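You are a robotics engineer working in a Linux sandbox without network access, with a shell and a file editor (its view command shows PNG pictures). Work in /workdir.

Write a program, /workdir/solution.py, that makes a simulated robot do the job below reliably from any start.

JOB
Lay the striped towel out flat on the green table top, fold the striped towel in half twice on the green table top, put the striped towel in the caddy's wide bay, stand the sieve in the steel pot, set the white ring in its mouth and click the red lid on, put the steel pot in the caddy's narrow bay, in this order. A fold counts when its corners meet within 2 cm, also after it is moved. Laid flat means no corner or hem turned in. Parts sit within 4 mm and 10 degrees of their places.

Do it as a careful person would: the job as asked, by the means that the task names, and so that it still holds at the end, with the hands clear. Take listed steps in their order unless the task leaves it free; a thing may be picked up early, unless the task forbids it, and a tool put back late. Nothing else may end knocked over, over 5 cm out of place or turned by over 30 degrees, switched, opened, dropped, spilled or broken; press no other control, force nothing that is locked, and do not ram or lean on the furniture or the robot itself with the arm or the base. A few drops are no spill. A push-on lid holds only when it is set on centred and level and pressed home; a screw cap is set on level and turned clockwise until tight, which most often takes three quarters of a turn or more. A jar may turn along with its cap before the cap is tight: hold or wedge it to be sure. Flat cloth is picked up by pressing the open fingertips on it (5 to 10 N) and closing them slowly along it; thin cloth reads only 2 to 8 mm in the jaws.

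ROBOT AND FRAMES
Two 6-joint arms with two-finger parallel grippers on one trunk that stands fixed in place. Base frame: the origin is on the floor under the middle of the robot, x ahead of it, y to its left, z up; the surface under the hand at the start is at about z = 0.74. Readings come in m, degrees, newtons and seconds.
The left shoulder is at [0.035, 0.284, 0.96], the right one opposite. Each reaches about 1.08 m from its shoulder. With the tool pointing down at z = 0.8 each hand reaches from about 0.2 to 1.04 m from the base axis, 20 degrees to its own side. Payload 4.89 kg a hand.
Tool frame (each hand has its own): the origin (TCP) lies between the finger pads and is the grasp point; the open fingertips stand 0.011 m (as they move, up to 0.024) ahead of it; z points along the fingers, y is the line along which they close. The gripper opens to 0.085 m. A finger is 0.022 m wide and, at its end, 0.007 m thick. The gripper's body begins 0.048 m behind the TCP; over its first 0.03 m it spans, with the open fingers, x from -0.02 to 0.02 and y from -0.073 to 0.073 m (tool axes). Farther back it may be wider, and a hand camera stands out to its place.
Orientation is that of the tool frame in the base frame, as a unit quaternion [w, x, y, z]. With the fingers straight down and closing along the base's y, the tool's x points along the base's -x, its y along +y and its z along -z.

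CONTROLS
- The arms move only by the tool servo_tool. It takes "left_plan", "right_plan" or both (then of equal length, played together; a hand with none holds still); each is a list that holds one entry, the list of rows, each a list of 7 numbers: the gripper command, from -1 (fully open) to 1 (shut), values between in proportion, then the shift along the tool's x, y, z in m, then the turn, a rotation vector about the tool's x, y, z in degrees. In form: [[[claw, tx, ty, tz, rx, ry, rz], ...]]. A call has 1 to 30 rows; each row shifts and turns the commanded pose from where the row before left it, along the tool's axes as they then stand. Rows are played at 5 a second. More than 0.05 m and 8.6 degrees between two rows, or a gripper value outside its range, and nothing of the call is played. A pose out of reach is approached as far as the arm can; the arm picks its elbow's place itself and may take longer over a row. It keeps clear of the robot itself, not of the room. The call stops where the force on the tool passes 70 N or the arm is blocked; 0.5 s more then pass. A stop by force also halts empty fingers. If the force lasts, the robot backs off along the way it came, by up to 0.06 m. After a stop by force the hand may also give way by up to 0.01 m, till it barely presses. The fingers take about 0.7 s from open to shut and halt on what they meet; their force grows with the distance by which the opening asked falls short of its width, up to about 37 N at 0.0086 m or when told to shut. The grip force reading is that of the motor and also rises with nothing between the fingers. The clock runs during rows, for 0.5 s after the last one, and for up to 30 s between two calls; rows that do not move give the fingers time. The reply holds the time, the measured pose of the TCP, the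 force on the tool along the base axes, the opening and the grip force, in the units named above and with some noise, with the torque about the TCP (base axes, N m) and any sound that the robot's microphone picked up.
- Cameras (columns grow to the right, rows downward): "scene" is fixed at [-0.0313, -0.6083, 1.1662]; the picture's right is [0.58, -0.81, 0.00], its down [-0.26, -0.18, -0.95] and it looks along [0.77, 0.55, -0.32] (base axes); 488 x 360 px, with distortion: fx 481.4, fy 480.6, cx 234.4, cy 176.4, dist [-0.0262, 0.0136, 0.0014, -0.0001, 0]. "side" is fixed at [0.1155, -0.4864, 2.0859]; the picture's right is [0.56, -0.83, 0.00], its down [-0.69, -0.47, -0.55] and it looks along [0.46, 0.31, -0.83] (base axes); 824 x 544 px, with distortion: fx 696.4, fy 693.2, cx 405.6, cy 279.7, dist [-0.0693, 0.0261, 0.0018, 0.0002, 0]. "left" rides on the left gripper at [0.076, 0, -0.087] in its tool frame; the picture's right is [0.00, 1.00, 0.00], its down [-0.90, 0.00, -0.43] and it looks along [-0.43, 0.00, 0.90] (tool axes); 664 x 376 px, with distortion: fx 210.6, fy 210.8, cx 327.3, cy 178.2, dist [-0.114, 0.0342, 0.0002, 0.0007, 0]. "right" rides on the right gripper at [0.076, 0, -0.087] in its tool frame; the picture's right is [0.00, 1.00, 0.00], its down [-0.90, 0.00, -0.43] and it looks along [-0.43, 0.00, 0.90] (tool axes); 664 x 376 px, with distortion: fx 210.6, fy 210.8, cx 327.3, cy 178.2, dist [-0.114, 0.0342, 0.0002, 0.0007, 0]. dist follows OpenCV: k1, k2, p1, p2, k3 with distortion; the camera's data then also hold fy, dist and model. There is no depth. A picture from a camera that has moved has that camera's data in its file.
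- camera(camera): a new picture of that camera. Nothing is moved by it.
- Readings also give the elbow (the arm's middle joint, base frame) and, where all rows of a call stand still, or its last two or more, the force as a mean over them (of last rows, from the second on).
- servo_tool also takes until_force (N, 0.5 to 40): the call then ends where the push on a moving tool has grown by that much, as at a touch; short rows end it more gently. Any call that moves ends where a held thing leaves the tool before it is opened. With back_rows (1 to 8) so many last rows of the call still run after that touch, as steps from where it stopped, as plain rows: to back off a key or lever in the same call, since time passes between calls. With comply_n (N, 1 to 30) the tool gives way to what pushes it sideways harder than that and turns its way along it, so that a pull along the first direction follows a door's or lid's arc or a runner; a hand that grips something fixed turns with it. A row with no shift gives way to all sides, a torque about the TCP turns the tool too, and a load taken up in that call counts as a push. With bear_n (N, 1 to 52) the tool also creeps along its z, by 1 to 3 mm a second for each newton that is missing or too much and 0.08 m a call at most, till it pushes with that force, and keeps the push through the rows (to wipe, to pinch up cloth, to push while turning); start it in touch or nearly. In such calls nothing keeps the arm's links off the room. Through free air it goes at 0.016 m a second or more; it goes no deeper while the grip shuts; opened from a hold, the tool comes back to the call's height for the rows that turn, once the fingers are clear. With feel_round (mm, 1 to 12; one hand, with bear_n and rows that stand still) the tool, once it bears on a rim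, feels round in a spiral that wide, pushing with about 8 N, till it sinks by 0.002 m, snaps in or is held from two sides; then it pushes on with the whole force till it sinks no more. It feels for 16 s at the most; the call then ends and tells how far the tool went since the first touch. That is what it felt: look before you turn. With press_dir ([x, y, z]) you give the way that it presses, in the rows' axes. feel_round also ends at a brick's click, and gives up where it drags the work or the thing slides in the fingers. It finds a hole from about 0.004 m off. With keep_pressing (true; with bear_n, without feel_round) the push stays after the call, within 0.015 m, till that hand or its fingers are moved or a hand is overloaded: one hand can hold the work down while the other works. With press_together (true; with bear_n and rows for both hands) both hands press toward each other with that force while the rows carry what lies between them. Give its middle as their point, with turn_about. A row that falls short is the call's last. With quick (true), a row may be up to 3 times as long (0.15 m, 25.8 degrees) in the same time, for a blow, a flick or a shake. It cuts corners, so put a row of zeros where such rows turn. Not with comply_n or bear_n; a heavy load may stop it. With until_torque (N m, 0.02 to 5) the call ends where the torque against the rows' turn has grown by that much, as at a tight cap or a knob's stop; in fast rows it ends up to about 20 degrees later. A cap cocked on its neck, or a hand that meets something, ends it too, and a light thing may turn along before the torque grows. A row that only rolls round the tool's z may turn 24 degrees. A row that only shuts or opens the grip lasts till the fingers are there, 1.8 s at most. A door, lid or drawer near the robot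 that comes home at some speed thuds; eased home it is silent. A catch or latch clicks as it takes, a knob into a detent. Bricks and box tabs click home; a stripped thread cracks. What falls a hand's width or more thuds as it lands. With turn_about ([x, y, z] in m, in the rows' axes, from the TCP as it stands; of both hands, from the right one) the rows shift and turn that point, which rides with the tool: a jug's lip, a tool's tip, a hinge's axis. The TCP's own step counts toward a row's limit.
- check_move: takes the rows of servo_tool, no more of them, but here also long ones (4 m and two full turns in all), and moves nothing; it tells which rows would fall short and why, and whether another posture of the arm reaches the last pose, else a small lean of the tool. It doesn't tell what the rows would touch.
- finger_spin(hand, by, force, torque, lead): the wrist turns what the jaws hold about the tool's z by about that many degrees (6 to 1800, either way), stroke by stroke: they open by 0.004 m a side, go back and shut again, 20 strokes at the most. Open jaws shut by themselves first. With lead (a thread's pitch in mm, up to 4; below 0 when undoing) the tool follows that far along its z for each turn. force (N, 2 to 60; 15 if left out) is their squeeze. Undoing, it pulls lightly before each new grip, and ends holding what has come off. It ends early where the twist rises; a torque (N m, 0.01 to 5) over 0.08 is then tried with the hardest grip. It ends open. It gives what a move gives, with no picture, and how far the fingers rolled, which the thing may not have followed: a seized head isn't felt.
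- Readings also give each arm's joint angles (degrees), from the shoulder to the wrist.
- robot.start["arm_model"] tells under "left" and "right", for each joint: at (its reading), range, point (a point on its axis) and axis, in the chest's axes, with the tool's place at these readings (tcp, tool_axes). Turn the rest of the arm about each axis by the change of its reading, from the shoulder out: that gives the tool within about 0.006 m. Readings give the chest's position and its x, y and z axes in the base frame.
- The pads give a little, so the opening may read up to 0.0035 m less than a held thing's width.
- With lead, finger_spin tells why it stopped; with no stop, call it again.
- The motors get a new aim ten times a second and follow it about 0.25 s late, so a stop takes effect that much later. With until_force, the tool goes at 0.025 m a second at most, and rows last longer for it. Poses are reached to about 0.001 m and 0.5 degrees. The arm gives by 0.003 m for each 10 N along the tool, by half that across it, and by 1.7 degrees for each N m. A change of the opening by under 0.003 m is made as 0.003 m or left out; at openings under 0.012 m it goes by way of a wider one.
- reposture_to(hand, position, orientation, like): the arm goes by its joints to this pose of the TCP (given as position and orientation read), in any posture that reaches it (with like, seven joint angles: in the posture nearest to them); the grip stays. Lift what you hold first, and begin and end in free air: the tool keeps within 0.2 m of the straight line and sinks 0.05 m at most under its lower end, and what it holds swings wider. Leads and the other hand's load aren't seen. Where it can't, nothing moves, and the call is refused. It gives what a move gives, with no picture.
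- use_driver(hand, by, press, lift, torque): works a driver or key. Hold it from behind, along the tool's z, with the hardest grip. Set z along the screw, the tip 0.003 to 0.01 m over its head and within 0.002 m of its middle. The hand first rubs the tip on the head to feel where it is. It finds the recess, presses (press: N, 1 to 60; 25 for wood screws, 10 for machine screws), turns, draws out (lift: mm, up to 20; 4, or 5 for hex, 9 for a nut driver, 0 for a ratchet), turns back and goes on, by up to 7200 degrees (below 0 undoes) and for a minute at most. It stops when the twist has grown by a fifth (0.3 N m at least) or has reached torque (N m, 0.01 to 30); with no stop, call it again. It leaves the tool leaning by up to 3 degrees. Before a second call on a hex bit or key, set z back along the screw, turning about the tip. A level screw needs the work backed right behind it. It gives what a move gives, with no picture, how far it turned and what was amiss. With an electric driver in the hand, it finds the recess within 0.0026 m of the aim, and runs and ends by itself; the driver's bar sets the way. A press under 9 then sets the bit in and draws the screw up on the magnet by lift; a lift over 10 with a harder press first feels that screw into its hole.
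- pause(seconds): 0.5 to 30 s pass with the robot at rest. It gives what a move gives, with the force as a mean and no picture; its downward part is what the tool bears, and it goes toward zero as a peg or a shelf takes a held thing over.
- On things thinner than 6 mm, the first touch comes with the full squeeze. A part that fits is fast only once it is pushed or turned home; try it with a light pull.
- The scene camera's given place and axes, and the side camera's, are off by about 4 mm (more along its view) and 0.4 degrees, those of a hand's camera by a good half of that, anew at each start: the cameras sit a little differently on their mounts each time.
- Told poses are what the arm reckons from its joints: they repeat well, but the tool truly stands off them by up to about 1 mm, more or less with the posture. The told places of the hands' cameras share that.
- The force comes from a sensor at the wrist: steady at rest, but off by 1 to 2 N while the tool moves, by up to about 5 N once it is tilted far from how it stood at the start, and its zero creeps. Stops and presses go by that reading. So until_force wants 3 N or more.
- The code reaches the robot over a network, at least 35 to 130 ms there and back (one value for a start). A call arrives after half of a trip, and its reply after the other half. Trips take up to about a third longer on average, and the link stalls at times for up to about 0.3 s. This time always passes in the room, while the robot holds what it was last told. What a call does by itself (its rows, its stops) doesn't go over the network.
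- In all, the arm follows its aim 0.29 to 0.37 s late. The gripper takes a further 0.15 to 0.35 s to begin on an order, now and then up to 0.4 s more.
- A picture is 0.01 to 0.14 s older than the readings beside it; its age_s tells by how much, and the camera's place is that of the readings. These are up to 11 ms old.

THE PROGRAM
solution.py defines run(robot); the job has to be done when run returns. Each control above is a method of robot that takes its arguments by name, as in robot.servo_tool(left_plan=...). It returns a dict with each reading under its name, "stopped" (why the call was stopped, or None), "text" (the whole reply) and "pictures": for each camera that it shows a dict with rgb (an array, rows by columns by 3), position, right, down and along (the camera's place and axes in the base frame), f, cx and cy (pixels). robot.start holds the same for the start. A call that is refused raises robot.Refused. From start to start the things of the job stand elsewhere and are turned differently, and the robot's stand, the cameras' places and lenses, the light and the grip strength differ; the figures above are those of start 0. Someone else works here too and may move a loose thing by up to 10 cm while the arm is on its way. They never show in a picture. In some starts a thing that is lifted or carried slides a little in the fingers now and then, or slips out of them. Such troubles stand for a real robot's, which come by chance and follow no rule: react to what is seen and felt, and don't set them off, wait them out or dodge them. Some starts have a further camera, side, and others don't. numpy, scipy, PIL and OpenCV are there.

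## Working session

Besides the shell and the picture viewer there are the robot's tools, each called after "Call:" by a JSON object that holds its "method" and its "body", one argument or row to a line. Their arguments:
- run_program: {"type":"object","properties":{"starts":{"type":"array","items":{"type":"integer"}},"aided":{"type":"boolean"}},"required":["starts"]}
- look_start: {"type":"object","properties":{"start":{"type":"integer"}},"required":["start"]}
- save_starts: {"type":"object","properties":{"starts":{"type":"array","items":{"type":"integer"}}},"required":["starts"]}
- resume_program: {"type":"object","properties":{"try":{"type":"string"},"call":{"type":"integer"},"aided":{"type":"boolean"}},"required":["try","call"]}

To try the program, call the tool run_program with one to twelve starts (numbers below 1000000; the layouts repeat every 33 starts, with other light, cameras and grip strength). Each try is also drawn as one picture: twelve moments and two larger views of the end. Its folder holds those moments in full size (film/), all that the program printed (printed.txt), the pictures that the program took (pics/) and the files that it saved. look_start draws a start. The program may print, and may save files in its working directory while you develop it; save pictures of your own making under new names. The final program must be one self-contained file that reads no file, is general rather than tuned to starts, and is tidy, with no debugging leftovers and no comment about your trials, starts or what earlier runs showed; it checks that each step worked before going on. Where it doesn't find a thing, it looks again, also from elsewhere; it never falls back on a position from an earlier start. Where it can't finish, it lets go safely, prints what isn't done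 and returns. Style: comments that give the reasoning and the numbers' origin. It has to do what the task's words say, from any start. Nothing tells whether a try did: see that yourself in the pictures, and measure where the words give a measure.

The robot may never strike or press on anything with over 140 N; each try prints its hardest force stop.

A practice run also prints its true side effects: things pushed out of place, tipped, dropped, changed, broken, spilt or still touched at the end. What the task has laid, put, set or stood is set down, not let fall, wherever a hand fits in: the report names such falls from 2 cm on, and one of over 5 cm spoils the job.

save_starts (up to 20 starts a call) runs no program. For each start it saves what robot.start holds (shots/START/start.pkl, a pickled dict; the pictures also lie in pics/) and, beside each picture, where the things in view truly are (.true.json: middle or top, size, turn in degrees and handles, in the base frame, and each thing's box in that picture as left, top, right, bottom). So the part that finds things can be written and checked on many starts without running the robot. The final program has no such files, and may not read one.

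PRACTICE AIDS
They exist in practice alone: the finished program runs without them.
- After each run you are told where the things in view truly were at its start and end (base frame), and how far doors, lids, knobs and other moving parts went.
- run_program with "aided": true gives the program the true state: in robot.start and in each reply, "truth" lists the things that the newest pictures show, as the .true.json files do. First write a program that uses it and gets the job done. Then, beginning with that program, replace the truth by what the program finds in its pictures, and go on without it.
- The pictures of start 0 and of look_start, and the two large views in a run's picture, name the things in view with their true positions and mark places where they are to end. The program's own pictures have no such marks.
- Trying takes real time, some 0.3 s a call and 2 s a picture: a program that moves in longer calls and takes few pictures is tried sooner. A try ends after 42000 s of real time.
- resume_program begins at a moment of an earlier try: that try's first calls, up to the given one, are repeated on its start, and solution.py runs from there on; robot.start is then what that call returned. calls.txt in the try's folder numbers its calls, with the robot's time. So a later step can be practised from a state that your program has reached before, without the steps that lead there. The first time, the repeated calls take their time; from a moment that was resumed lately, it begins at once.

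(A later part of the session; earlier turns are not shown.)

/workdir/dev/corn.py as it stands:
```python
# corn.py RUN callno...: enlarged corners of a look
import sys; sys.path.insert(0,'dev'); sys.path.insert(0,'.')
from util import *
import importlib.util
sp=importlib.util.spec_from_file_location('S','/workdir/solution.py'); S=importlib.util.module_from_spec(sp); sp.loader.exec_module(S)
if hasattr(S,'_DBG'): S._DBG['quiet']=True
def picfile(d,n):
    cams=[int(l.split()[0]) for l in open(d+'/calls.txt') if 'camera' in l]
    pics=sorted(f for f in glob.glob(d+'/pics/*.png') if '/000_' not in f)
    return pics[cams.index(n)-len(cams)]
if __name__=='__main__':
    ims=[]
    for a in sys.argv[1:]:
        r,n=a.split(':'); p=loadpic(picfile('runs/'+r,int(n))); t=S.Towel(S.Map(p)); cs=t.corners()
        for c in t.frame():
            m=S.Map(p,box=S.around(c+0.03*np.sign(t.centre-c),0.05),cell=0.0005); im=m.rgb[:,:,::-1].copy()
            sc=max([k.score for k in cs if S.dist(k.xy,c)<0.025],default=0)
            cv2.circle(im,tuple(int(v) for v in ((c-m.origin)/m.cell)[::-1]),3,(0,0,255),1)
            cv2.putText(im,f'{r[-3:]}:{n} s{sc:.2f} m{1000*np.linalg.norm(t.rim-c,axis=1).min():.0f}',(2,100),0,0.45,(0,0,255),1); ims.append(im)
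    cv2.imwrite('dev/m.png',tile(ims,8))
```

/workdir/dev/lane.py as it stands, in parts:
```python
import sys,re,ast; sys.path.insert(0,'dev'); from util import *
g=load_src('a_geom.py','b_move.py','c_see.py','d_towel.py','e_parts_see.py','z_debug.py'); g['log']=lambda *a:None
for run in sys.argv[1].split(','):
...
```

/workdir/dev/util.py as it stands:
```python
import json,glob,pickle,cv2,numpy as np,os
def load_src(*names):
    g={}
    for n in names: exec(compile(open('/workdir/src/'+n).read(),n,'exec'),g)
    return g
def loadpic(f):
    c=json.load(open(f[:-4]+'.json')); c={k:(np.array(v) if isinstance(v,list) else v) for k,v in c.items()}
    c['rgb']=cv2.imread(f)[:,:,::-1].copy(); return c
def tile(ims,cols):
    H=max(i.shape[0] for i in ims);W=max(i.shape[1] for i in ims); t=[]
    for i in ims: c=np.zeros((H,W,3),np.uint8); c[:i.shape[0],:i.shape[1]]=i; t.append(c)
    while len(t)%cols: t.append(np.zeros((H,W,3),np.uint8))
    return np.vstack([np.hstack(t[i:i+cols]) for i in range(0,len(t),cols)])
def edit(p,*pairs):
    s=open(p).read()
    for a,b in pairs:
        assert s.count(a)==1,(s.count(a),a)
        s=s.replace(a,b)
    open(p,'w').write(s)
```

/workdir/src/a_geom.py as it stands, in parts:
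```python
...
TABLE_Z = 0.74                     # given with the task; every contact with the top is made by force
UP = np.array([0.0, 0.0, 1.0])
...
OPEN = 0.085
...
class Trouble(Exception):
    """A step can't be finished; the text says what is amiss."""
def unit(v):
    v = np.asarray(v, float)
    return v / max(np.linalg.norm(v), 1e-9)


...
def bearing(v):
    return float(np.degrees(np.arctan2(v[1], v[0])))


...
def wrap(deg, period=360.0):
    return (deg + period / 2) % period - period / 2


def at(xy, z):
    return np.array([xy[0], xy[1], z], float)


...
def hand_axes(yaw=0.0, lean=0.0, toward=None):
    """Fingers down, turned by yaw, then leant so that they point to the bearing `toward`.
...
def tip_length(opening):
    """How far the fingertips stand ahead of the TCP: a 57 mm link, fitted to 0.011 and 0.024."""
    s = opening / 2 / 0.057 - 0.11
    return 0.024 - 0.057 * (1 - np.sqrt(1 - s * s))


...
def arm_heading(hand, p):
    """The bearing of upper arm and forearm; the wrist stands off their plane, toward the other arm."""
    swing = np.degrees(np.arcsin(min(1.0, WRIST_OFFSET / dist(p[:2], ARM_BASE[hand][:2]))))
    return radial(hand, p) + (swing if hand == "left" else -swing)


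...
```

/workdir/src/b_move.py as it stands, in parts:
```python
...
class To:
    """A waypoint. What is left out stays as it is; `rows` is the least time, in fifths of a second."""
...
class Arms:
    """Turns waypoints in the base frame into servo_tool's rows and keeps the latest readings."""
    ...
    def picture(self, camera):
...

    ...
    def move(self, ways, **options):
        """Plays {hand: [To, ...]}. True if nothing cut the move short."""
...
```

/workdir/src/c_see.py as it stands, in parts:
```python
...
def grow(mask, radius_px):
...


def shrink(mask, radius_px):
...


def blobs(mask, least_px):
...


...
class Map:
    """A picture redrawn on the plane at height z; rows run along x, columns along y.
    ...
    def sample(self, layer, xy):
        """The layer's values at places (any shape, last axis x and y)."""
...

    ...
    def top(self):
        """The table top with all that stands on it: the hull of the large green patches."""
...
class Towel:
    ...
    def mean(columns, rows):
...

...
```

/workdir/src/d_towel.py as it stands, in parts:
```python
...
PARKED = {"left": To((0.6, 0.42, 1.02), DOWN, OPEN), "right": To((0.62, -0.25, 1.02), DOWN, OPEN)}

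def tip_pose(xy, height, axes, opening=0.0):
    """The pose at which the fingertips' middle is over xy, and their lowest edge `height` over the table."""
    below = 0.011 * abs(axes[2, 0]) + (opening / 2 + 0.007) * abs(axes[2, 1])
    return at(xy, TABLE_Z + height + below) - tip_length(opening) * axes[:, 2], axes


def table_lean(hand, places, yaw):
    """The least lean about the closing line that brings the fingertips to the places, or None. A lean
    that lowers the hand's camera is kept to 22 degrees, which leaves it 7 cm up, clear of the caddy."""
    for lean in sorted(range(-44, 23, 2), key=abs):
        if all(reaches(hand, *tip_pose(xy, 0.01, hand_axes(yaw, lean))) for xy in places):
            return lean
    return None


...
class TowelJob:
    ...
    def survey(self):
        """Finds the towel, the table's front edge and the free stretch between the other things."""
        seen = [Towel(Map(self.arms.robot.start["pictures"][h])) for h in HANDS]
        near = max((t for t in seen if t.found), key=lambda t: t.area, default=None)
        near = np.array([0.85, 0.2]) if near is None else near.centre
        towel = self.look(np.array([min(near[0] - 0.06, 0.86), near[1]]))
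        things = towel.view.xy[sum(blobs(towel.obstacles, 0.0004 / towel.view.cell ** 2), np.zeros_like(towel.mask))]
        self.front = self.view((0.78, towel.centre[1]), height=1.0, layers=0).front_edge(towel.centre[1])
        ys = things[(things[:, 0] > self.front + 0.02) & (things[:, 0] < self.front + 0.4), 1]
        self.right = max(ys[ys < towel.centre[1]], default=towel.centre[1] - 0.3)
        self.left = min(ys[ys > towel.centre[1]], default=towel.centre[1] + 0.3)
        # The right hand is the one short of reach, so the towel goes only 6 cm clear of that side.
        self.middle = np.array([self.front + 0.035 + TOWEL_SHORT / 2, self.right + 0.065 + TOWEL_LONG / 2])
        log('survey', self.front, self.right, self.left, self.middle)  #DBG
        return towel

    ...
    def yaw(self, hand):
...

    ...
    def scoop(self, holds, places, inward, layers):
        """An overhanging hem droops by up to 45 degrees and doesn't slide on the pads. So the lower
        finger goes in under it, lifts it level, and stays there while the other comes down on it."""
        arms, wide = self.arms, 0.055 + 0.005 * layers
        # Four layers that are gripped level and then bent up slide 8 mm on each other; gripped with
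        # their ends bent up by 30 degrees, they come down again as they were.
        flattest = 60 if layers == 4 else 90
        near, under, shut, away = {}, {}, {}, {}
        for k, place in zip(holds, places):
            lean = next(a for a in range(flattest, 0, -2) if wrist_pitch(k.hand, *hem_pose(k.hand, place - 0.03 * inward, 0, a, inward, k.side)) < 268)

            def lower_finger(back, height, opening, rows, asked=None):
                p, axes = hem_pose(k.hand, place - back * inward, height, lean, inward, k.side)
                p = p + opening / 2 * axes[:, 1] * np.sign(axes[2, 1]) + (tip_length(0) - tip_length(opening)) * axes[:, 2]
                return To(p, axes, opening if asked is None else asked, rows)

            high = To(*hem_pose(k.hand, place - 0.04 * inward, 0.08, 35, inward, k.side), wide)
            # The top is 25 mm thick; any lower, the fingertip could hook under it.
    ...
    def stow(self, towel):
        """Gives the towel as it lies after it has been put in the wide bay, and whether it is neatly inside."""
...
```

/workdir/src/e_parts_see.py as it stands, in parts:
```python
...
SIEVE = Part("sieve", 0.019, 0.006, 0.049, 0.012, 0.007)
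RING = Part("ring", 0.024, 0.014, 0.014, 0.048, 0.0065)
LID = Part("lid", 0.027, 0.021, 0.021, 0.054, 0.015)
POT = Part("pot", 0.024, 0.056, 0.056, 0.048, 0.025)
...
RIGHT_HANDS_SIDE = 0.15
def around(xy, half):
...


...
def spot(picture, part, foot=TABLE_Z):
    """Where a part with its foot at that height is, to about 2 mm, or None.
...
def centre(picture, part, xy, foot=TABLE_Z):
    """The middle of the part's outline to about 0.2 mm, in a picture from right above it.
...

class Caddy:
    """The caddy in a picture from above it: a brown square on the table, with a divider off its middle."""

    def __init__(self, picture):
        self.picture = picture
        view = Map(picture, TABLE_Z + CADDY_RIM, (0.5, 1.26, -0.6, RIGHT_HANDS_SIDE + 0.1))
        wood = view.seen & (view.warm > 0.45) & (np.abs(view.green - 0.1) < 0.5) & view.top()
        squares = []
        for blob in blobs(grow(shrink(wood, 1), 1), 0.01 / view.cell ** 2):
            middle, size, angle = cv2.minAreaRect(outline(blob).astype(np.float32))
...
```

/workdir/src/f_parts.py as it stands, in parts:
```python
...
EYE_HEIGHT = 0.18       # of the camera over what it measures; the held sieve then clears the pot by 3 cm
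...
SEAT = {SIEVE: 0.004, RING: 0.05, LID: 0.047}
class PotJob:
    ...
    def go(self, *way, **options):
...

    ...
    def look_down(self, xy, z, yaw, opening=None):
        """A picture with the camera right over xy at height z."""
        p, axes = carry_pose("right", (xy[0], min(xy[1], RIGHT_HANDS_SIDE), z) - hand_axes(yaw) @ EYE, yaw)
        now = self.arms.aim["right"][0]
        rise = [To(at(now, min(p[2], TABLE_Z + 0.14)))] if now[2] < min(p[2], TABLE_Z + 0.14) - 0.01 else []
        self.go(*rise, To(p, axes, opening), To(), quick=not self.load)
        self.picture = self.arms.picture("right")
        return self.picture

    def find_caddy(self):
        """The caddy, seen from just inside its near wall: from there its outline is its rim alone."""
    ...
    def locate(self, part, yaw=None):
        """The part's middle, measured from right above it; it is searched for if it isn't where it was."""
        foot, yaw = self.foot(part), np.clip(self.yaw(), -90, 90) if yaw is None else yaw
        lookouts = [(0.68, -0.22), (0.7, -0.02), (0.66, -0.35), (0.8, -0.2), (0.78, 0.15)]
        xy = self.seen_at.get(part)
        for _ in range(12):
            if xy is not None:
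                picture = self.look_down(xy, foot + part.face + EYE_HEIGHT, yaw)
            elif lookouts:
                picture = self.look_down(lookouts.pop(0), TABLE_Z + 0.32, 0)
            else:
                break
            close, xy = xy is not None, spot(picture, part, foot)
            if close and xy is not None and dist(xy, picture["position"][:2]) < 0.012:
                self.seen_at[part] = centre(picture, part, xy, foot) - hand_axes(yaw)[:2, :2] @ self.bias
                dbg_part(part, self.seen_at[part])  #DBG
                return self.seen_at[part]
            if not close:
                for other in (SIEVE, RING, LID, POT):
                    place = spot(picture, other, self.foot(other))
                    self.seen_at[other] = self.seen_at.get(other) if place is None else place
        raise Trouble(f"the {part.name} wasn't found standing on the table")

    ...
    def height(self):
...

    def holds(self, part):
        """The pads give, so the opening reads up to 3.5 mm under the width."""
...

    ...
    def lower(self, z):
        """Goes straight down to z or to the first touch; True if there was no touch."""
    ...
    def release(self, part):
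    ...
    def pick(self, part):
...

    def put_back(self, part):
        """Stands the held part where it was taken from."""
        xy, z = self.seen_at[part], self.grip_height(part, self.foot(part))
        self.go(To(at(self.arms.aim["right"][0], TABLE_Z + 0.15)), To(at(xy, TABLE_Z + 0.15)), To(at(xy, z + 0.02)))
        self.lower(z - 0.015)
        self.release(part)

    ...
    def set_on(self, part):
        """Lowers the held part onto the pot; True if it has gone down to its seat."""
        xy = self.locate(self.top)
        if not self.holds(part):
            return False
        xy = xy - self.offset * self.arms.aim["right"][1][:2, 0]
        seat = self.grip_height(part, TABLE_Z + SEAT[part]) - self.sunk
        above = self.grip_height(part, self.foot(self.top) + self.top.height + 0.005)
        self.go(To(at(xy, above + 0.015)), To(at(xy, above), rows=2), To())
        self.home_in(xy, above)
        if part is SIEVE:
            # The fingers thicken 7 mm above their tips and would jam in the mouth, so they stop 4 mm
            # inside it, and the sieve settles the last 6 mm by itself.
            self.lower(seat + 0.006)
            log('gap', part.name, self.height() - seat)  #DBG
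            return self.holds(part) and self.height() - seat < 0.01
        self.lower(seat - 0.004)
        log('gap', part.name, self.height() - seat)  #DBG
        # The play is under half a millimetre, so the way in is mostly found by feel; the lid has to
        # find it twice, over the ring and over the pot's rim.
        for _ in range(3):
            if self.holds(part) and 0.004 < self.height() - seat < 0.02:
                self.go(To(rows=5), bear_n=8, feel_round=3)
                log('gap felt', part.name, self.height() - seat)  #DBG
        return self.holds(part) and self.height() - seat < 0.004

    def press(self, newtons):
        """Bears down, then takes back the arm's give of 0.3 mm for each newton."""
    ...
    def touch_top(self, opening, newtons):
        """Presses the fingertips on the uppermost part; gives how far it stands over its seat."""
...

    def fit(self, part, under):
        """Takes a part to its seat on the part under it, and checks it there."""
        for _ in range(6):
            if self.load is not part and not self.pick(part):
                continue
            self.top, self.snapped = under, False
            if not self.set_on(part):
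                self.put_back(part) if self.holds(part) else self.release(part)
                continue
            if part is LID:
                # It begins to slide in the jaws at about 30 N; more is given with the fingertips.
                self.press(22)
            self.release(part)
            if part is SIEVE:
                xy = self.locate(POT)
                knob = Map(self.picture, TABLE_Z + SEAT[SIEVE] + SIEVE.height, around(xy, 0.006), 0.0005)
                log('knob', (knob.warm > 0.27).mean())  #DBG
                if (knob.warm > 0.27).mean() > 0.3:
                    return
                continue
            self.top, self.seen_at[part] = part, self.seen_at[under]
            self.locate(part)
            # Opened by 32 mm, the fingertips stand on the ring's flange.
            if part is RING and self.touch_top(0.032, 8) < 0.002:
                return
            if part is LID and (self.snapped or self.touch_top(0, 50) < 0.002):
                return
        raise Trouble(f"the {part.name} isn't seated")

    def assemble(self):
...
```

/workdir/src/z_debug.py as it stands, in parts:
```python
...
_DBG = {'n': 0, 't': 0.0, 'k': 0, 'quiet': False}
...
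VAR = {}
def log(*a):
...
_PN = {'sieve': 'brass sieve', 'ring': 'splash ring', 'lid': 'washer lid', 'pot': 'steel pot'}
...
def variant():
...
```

View /workdir/dev/m.png

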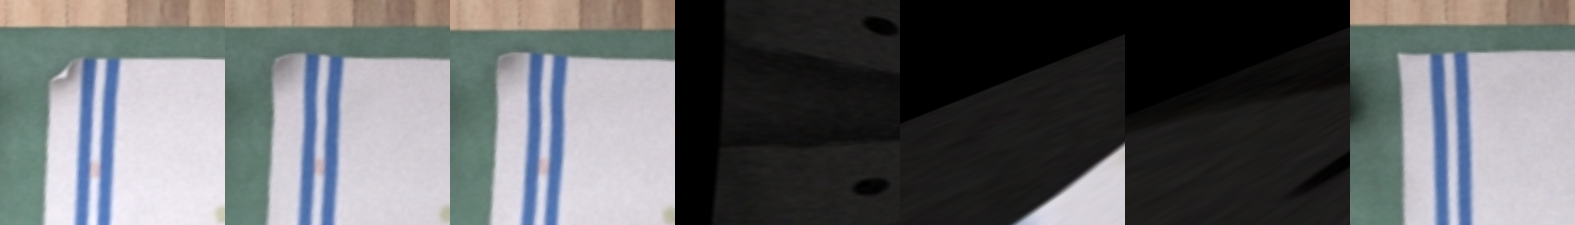

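```bash
cd /workdir && cat > dev/tip.py <<'E'
import sys,re; sys.path.insert(0,'dev')
from util import *
g=load_src('a_geom.py','b_move.py','c_see.py','e_parts_see.py','z_debug.py'); g['_DBG']['quiet']=True
ims=[]
for d in sorted(glob.glob('runs/040_*')):
    L=open(d+'/log.txt').read().split('\n'); n=None
    for l in L:
        m=re.match(r'\[(\d+)\] cam',l)
        if m: n=int(m.group(1))
        if l.startswith('DROP sieve') and re.search(r', 10\d(\.\d)?\)',l):
            p=loadpic(f'{d}/pics/{n+1:03d}_right.png'); v=g['Map'](p,0.752,g['around'](p['position'],0.16),0.001)
            im=v.rgb[:,:,::-1].copy(); ims.append(im); k=im//3; k[v.seen&~v.table]=(150,150,150); k[v.brass&v.seen]=(0,255,255); ims.append(k); print(d,n)
cv2.imwrite('dev/m.png',tile(ims,4))
E
python3 dev/tip.py
```

```text
Traceback (most recent call last):
  File "/workdir/dev/tip.py", line 11, in <module>
    p=loadpic(f'{d}/pics/{n+1:03d}_right.png'); v=g['Map'](p,0.752,g['around'](p['position'],0.16),0.001)
  File "/workdir/dev/util.py", line 7, in loadpic
    c=json.load(open(f[:-4]+'.json')); c={k:(np.array(v) if isinstance(v,list) else v) for k,v in c.items()}
                ~~~~^^^^^^^^^^^^^^^^
FileNotFoundError: [Errno 2] No such file or directory: 'runs/040_start342/pics/019_right.json'
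```

View /workdir/dev/m.png

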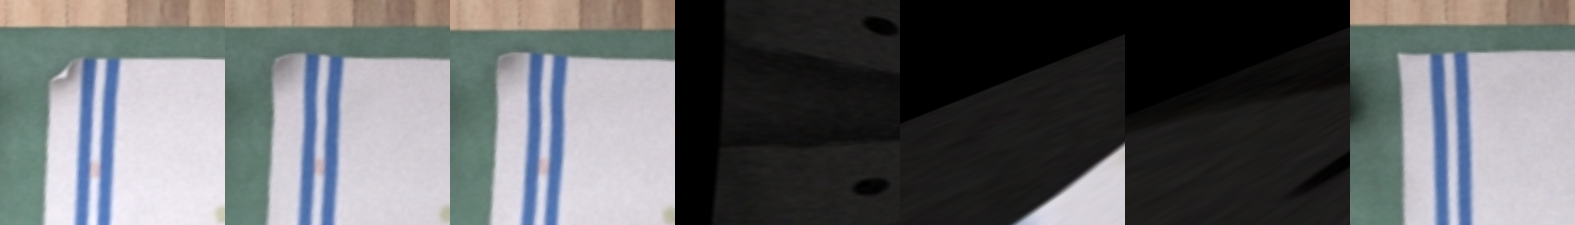

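```bash
cd /workdir && ls runs/040_start342/pics | grep png | tr '\n' ' '; grep -n 'cam \|DROP' runs/040_start342/log.txt | head -20; grep -A8 'def picfile' dev/corn.py; head -24 runs/040_start342/calls.txt | tr '\n' ';'
```

```text
000_left.png 000_right.png 000_scene.png 000_side.png 003_right.png 005_right.png 008_right.png 010_right.png 012_right.png 021_right.png 024_right.png 033_right.png 035_right.png 044_right.png 8:[3] cam right
12:[5] cam right
14:[7] cam right
18:[9] cam right
23:[11] cam right
32:[18] cam right
33:DROP sieve 0.02 ([-35.0, -29.0], 0.753, 108)
35:[20] cam right
44:[27] cam right
45:DROP ring 0.02 None
47:[29] cam right
55:[36] cam right
56:DROP lid 0.02 None
def picfile(d,n):
    cams=[int(l.split()[0]) for l in open(d+'/calls.txt') if 'camera' in l]
    pics=sorted(f for f in glob.glob(d+'/pics/*.png') if '/000_' not in f)
    return pics[cams.index(n)-len(cams)]
if __name__=='__main__':
    ims=[]
    for a in sys.argv[1:]:
        r,n=a.split(':'); p=loadpic(picfile('runs/'+r,int(n))); t=S.Towel(S.Map(p)); cs=t.corners()
        for c in t.frame():
1 1.1 s servo_tool;2 3.2 s servo_tool;3 3.3 s camera;4 4.8 s servo_tool;5 5.0 s camera;6 7.5 s servo_tool;7 7.6 s camera;8 10.7 s servo_tool;9 10.9 s camera;10 12.4 s servo_tool;11 12.6 s camera;12 15.1 s servo_tool;13 16.1 s servo_tool;14 17.4 s servo_tool;15 19.3 s servo_tool;16 22.1 s servo_tool;17 23.8 s servo_tool;18 23.9 s camera;19 25.3 s servo_tool;20 25.5 s camera;21 28.2 s servo_tool;22 29.1 s servo_tool;23 30.4 s servo_tool;24 33.0 s servo_tool;
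```

```bash
cd /workdir && cat >> dev/util.py <<'E'
def picfile(d,n):
    cams=[int(l.split()[0]) for l in open(d+'/calls.txt') if 'camera' in l]
    pics=sorted(f for f in glob.glob(d+'/pics/*.png') if '/000_' not in f)
    return pics[cams.index(n)-len(cams)]
E
sed -i "s|loadpic(f'{d}/pics/{n+1:03d}_right.png')|loadpic(picfile(d,n))|" dev/tip.py && rm dev/m.png && python3 dev/tip.py
```

```text
runs/040_start342 18
runs/040_start344 41
runs/040_start345 44
runs/040_start346 17
runs/040_start348 17
```

View /workdir/dev/m.png

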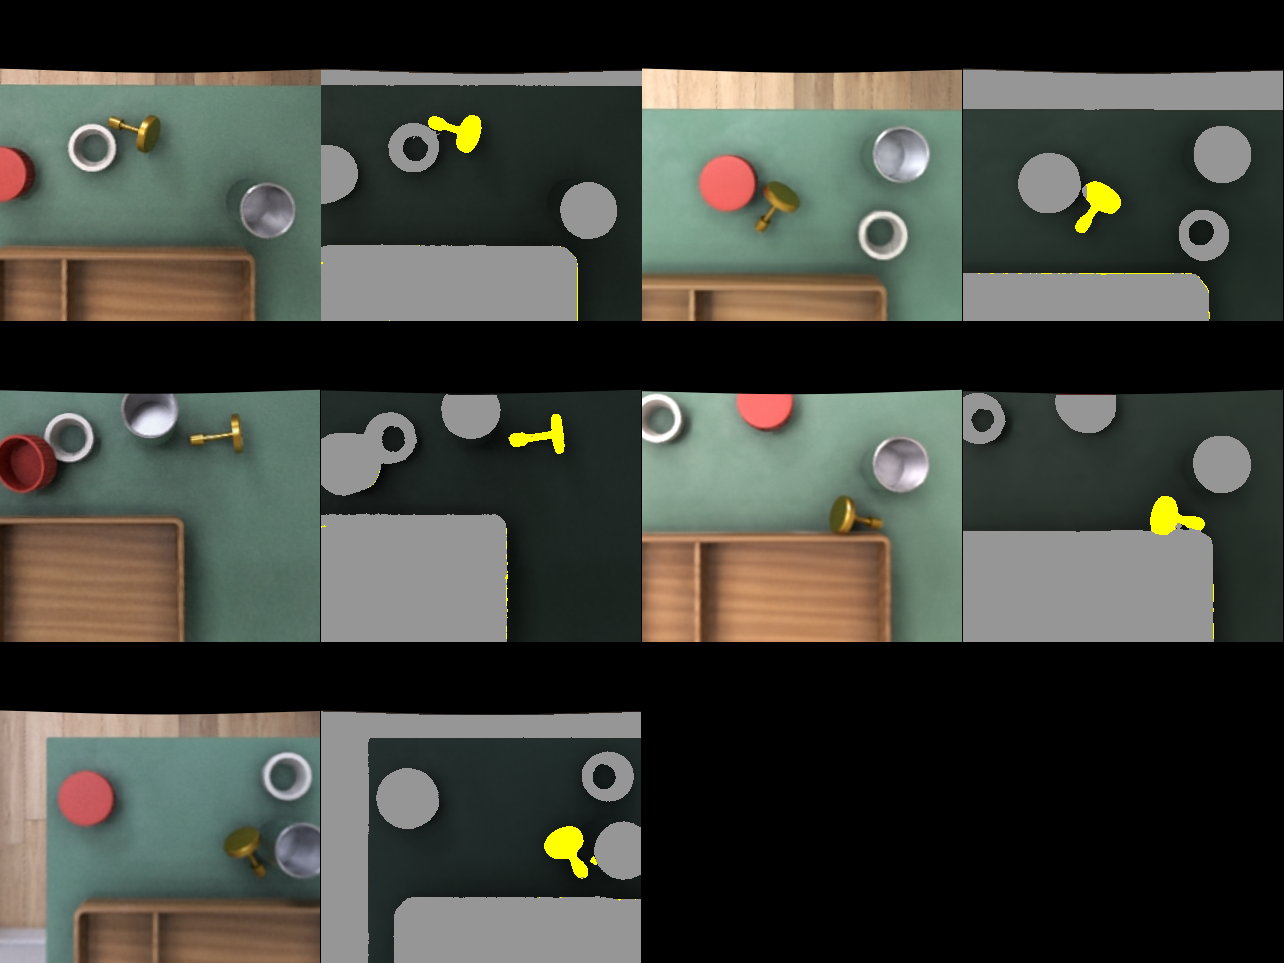

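```bash
cd /workdir && cp src/f_parts.py dev/f_parts_038.py && cp src/e_parts_see.py dev/e_parts_see_038.py && python3 - <<'E'
import sys; sys.path.insert(0,'dev')
from util import *
edit('src/e_parts_see.py',('''class Caddy:
''','''def fallen_sieve(picture):
    """The knob of a sieve that lies on its side, and the way to it from the disc; or None. It is a
    brass T whose foot is some 3.5 cm from its middle; standing, no part of it is over 2 cm from there."""
    view = Map(picture, TABLE_Z + 0.008, around(picture["position"], 0.25), 0.001)
    for blob in blobs(grow(shrink(view.brass & view.seen & view.top(), 2), 2), 0.0004 / view.cell ** 2):
        middle = view.xy[blob].mean(0)
        out = np.linalg.norm(view.xy[blob] - middle, axis=1)
        log('fallen?', middle, blob.sum(), out.max())  #DBG
        if 0.027 < out.max() < 0.045:
            knob = view.xy[blob][out > out.max() - 0.014].mean(0)
            return knob, unit(knob - middle)
    return None


class Caddy:
'''))
edit('src/f_parts.py',
('''        rise = [To(at(now, min(p[2], TABLE_Z + 0.14)))] if now[2] < min(p[2], TABLE_Z + 0.14) - 0.01 else []
''','''        clear = min(p[2], TABLE_Z + 0.14)
        rise = [To(at(now, clear)), To()] if now[2] < clear - 0.01 else []
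'''),
('''            if not close:
                for other in (SIEVE, RING, LID, POT):
''','''            fallen = fallen_sieve(picture) if part is SIEVE and xy is None else None
            if fallen:
                xy = self.stand_up(fallen[0])
            elif not close:
                for other in (SIEVE, RING, LID, POT):
'''),
('''    def put_back(self, part):
''','''    def stand_up(self, knob):
        """Takes the fallen sieve by its knob and stands it where the towel lay; gives where it is then."""
        fallen = fallen_sieve(self.look_down(knob, TABLE_Z + EYE_HEIGHT, 0))
        if not fallen:
            return None
        knob, way = fallen
        # The camera goes on the knob's side, so that it is uppermost when the hand leans.
        ahead = arm_heading("right", knob)
        axes = hand_axes(ahead + np.clip(wrap(bearing(-way) - ahead), -165, 165))
        z = TABLE_Z + 0.002 + tip_length(SIEVE.width)
        self.go(To(at(knob, z + 0.1), axes, SIEVE.width + 0.014), To(at(knob, z + 0.06)), To())
        if self.lower(z):
            self.go(To(opening=SIEVE.width + 0.003), To(opening=0), To())
        place = np.array([self.caddy.centre[0] - 0.16, RIGHT_HANDS_SIDE - 0.01])
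        if not self.holds(SIEVE):
            self.release(SIEVE)
            return knob
        # It lay 108 degrees over, and rights itself from less than 60.
        axes = hand_axes(-90, 68, 90)
        self.go(To(at(knob, z + 0.09)), To(at(place, z + 0.09)), To(axes=hand_axes(-90)), To(*tip_pose(place, 0.05, axes)))
        self.lower(self.height() - 0.035)
        self.go(To(opening=0.04), To(rows=4), To(self.arms.aim["right"][0] + 0.08 * UP, rows=4))
        return place

    def put_back(self, part):
'''),
('''        """Lowers the held part onto the pot; True if it has gone down to its seat."""
        xy = self.locate(self.top)
        if not self.holds(part):
            return False
''','''        """Lowers the held part onto the pot; True if it has gone down to its seat."""
        xy = self.locate(self.top)
        if not self.holds(part):
            return False
'''),
('''        self.lower(seat - 0.004)
        log('gap', part.name, self.height() - seat)  #DBG
''','''        if self.lower(seat - 0.006):
            # Nothing was in the way, so the pot isn't there any more.
            return False
        log('gap', part.name, self.height() - seat)  #DBG
'''),
('''    def fit(self, part, under):
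        """Takes a part to its seat on the part under it, and checks it there."""
        for _ in range(6):
            if self.load is not part and not self.pick(part):
                continue
            self.top, self.snapped = under, False
            if not self.set_on(part):
                self.put_back(part) if self.holds(part) else self.release(part)
                continue
            if part is LID:
                # It begins to slide in the jaws at about 30 N; more is given with the fingertips.
                self.press(22)
            self.release(part)
            if part is SIEVE:
                xy = self.locate(POT)
                knob = Map(self.picture, TABLE_Z + SEAT[SIEVE] + SIEVE.height, around(xy, 0.006), 0.0005)
                log('knob', (knob.warm > 0.27).mean())  #DBG
                if (knob.warm > 0.27).mean() > 0.3:
                    return
                continue
            self.top, self.seen_at[part] = part, self.seen_at[under]
            self.locate(part)
            # Opened by 32 mm, the fingertips stand on the ring's flange.
            if part is RING and self.touch_top(0.032, 8) < 0.002:
                return
            if part is LID and (self.snapped or self.touch_top(0, 50) < 0.002):
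                return
        raise Trouble(f"the {part.name} isn't seated")
''','''    def seated(self, part, under):
        """Whether the part is in its place: by a look at the pot, and for ring and lid by a push."""
        if part is SIEVE:
            xy = self.locate(POT)
            knob = Map(self.picture, TABLE_Z + SEAT[SIEVE] + SIEVE.height, around(xy, 0.006), 0.0005)
            log('knob', (knob.warm > 0.27).mean())  #DBG
            return (knob.warm > 0.27).mean() > 0.3
        foot = TABLE_Z + SEAT[part]
        xy = spot(self.look_down(self.seen_at[under], foot + part.face + EYE_HEIGHT, self.yaw()), part, foot)
        if xy is None:
            return False
        self.top, self.seen_at[part] = part, xy
        self.locate(part)
        if part is RING:
            # Opened by 32 mm, the fingertips stand on its flange.
            return self.touch_top(0.032, 8) < 0.002
        return self.snapped or self.touch_top(0, 50) < 0.002

    def fit(self, part, under):
        """Takes a part to its seat on the part under it."""
        for _ in range(6):
            if self.load is not part and not self.pick(part):
                continue
            self.top, self.snapped = under, False
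            down = self.set_on(part)
            if down and part is LID:
                # It begins to slide in the jaws at about 30 N; more is given with the fingertips.
                self.press(22)
            if not down and self.holds(part):
                self.put_back(part)
                continue
            # One that has slipped out of the fingers may have come down on the pot, too.
            self.release(part)
            if self.seated(part, under):
                return
        raise Trouble(f"the {part.name} isn't seated")
'''))
g=load_src('a_geom.py','b_move.py','c_see.py','d_towel.py','e_parts_see.py','z_debug.py')
g['log']=lambda *a:print('   ',*a)
for r,n in (('342',18),('344',41),('345',44),('346',17),('348',17),('343',11),('343',9)):
    try: print(r,g['fallen_sieve'](loadpic(picfile('runs/040_start'+r,n))))
    except ValueError: pass
for x in (0.745,0.795):
    p,a=g['tip_pose']((x,0.14),0.03,g['hand_axes'](-90,68,90)); print(p,a.round(2),g['reaches']('right',p,a),g['wrist_pitch']('right',p,a))
E
```

```text
    fallen? [ 0.6577 -0.1832] 1041 0.03440983303478665
342 (array([ 0.6526, -0.1995]), array([-0.3   , -0.9539]))
    fallen? [ 0.7025 -0.1738] 1128 0.03525918579062548
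344 (array([ 0.7166, -0.1853]), array([ 0.7758, -0.6309]))
    fallen? [ 0.6928 -0.0799] 842 0.03462831531999827
345 (array([ 0.6938, -0.0896]), array([ 0.0987, -0.9951]))
    fallen? [ 0.7586 -0.1575] 1205 0.03476170718219941
346 (array([ 0.7617, -0.1428]), array([0.2106, 0.9776]))
    fallen? [ 0.7703 -0.2138] 1304 0.034252615807853694
348 (array([ 0.7788, -0.2093]), array([0.8823, 0.4706]))
    fallen? [ 0.7244 -0.2465] 645 0.022640413486000495
343 None
343 None
[0.745  0.1181 0.7891] [[-0.    1.    0.  ]
 [ 0.37  0.    0.93]
 [ 0.93  0.   -0.37]] True 170.30618290264215
[0.795  0.1181 0.7891] [[-0.    1.    0.  ]
 [ 0.37  0.    0.93]
 [ 0.93  0.   -0.37]] True 161.6453753423621
```

```bash
cd /workdir && python3 - <<'E'
import sys; sys.path.insert(0,'dev')
from util import *
edit('src/e_parts_see.py',('''            knob = view.xy[blob][out > out.max() - 0.014].mean(0)
            return knob, unit(knob - middle)
''','''            end = view.xy[blob][out > out.max() - 0.004].mean(0)
            return end - 0.007 * unit(end - middle), unit(end - middle)
'''))
g=load_src('a_geom.py','b_move.py','c_see.py','d_towel.py','e_parts_see.py','z_debug.py'); g['_DBG']['quiet']=True
for s in range(33):
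    st=pickle.load(open(f'shots/{s}/start.pkl','rb')); t=g['Towel'](g['Map'](st['pictures']['left']))
    tr={x['name']:x for x in json.load(open(glob.glob(f'shots/{s}/pics/*right.true.json')[0]))} if False else None
    if t.found: print(s, round(float(np.linalg.norm(t.rim-[0.76,0.12],axis=1).min()*(1-2*t.view.sample(t.mask,np.array([0.76,0.12])))),3),end=' | ')
E
cat > dev/p6.py <<'E'
def run(robot):
    VAR.update(variant()); _DBG['notowel']=True
    arms = Arms(robot); pot = PotJob(arms)
    arms.move({"left":[PARKED["left"]]},quick=True)
    pot.find_caddy()
    for rep in range(4):
        if not pot.pick(SIEVE): continue
        now=arms.aim['right'][0]; yaw=pot.yaw()
        ax=hand_axes(yaw,VAR['tilt'],VAR['dir'])
        pot.go(To(at(now,0.85)),To(axes=ax),To(rows=2),To(opening=0.04),To(rows=6))
        pot.load=None
        pot.look_down(now[:2],TABLE_Z+0.3,0,OPEN)
        t=_DBG['truth'].get(_PN['sieve'])
        log('DROP',t and (t['centre'],t['tilt']))
        if not t or t['tilt']>20: break
    try: pot.assemble(); pot.stow(); log('DONE')
    except Trouble as e: log('TROUBLE',e)
E
python3 dev/build.py dev/p6.py
```

```text
0 0.045 | 1 0.122 | 2 0.122 | 3 0.1 | 4 0.063 | 5 0.069 | 6 0.106 | 7 0.077 | 8 0.11 | 9 0.036 | 10 0.066 | 11 0.036 | 12 0.106 | 13 0.072 | 14 0.067 | 15 0.043 | 16 0.011 | 17 0.04 | 18 0.025 | 19 0.034 | 20 0.104 | 21 -0.004 | 22 0.116 | 23 0.042 | 24 0.04 | 25 -0.004 | 26 0.142 | 27 0.04 | 28 -0.004 | 29 0.038 | 30 0.003 | 31 0.076 | 32 -0.023 | 1969 lines
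```

```bash
cd /workdir && echo 0 > /tmp/ctr && python3 -c "
import json; json.dump([{'tilt':35,'dir':d} for d in (0,90,-90,45,-45,20,120,-120,70,-70)],open('/tmp/var.json','w'))"
```

```text
(no output)
```

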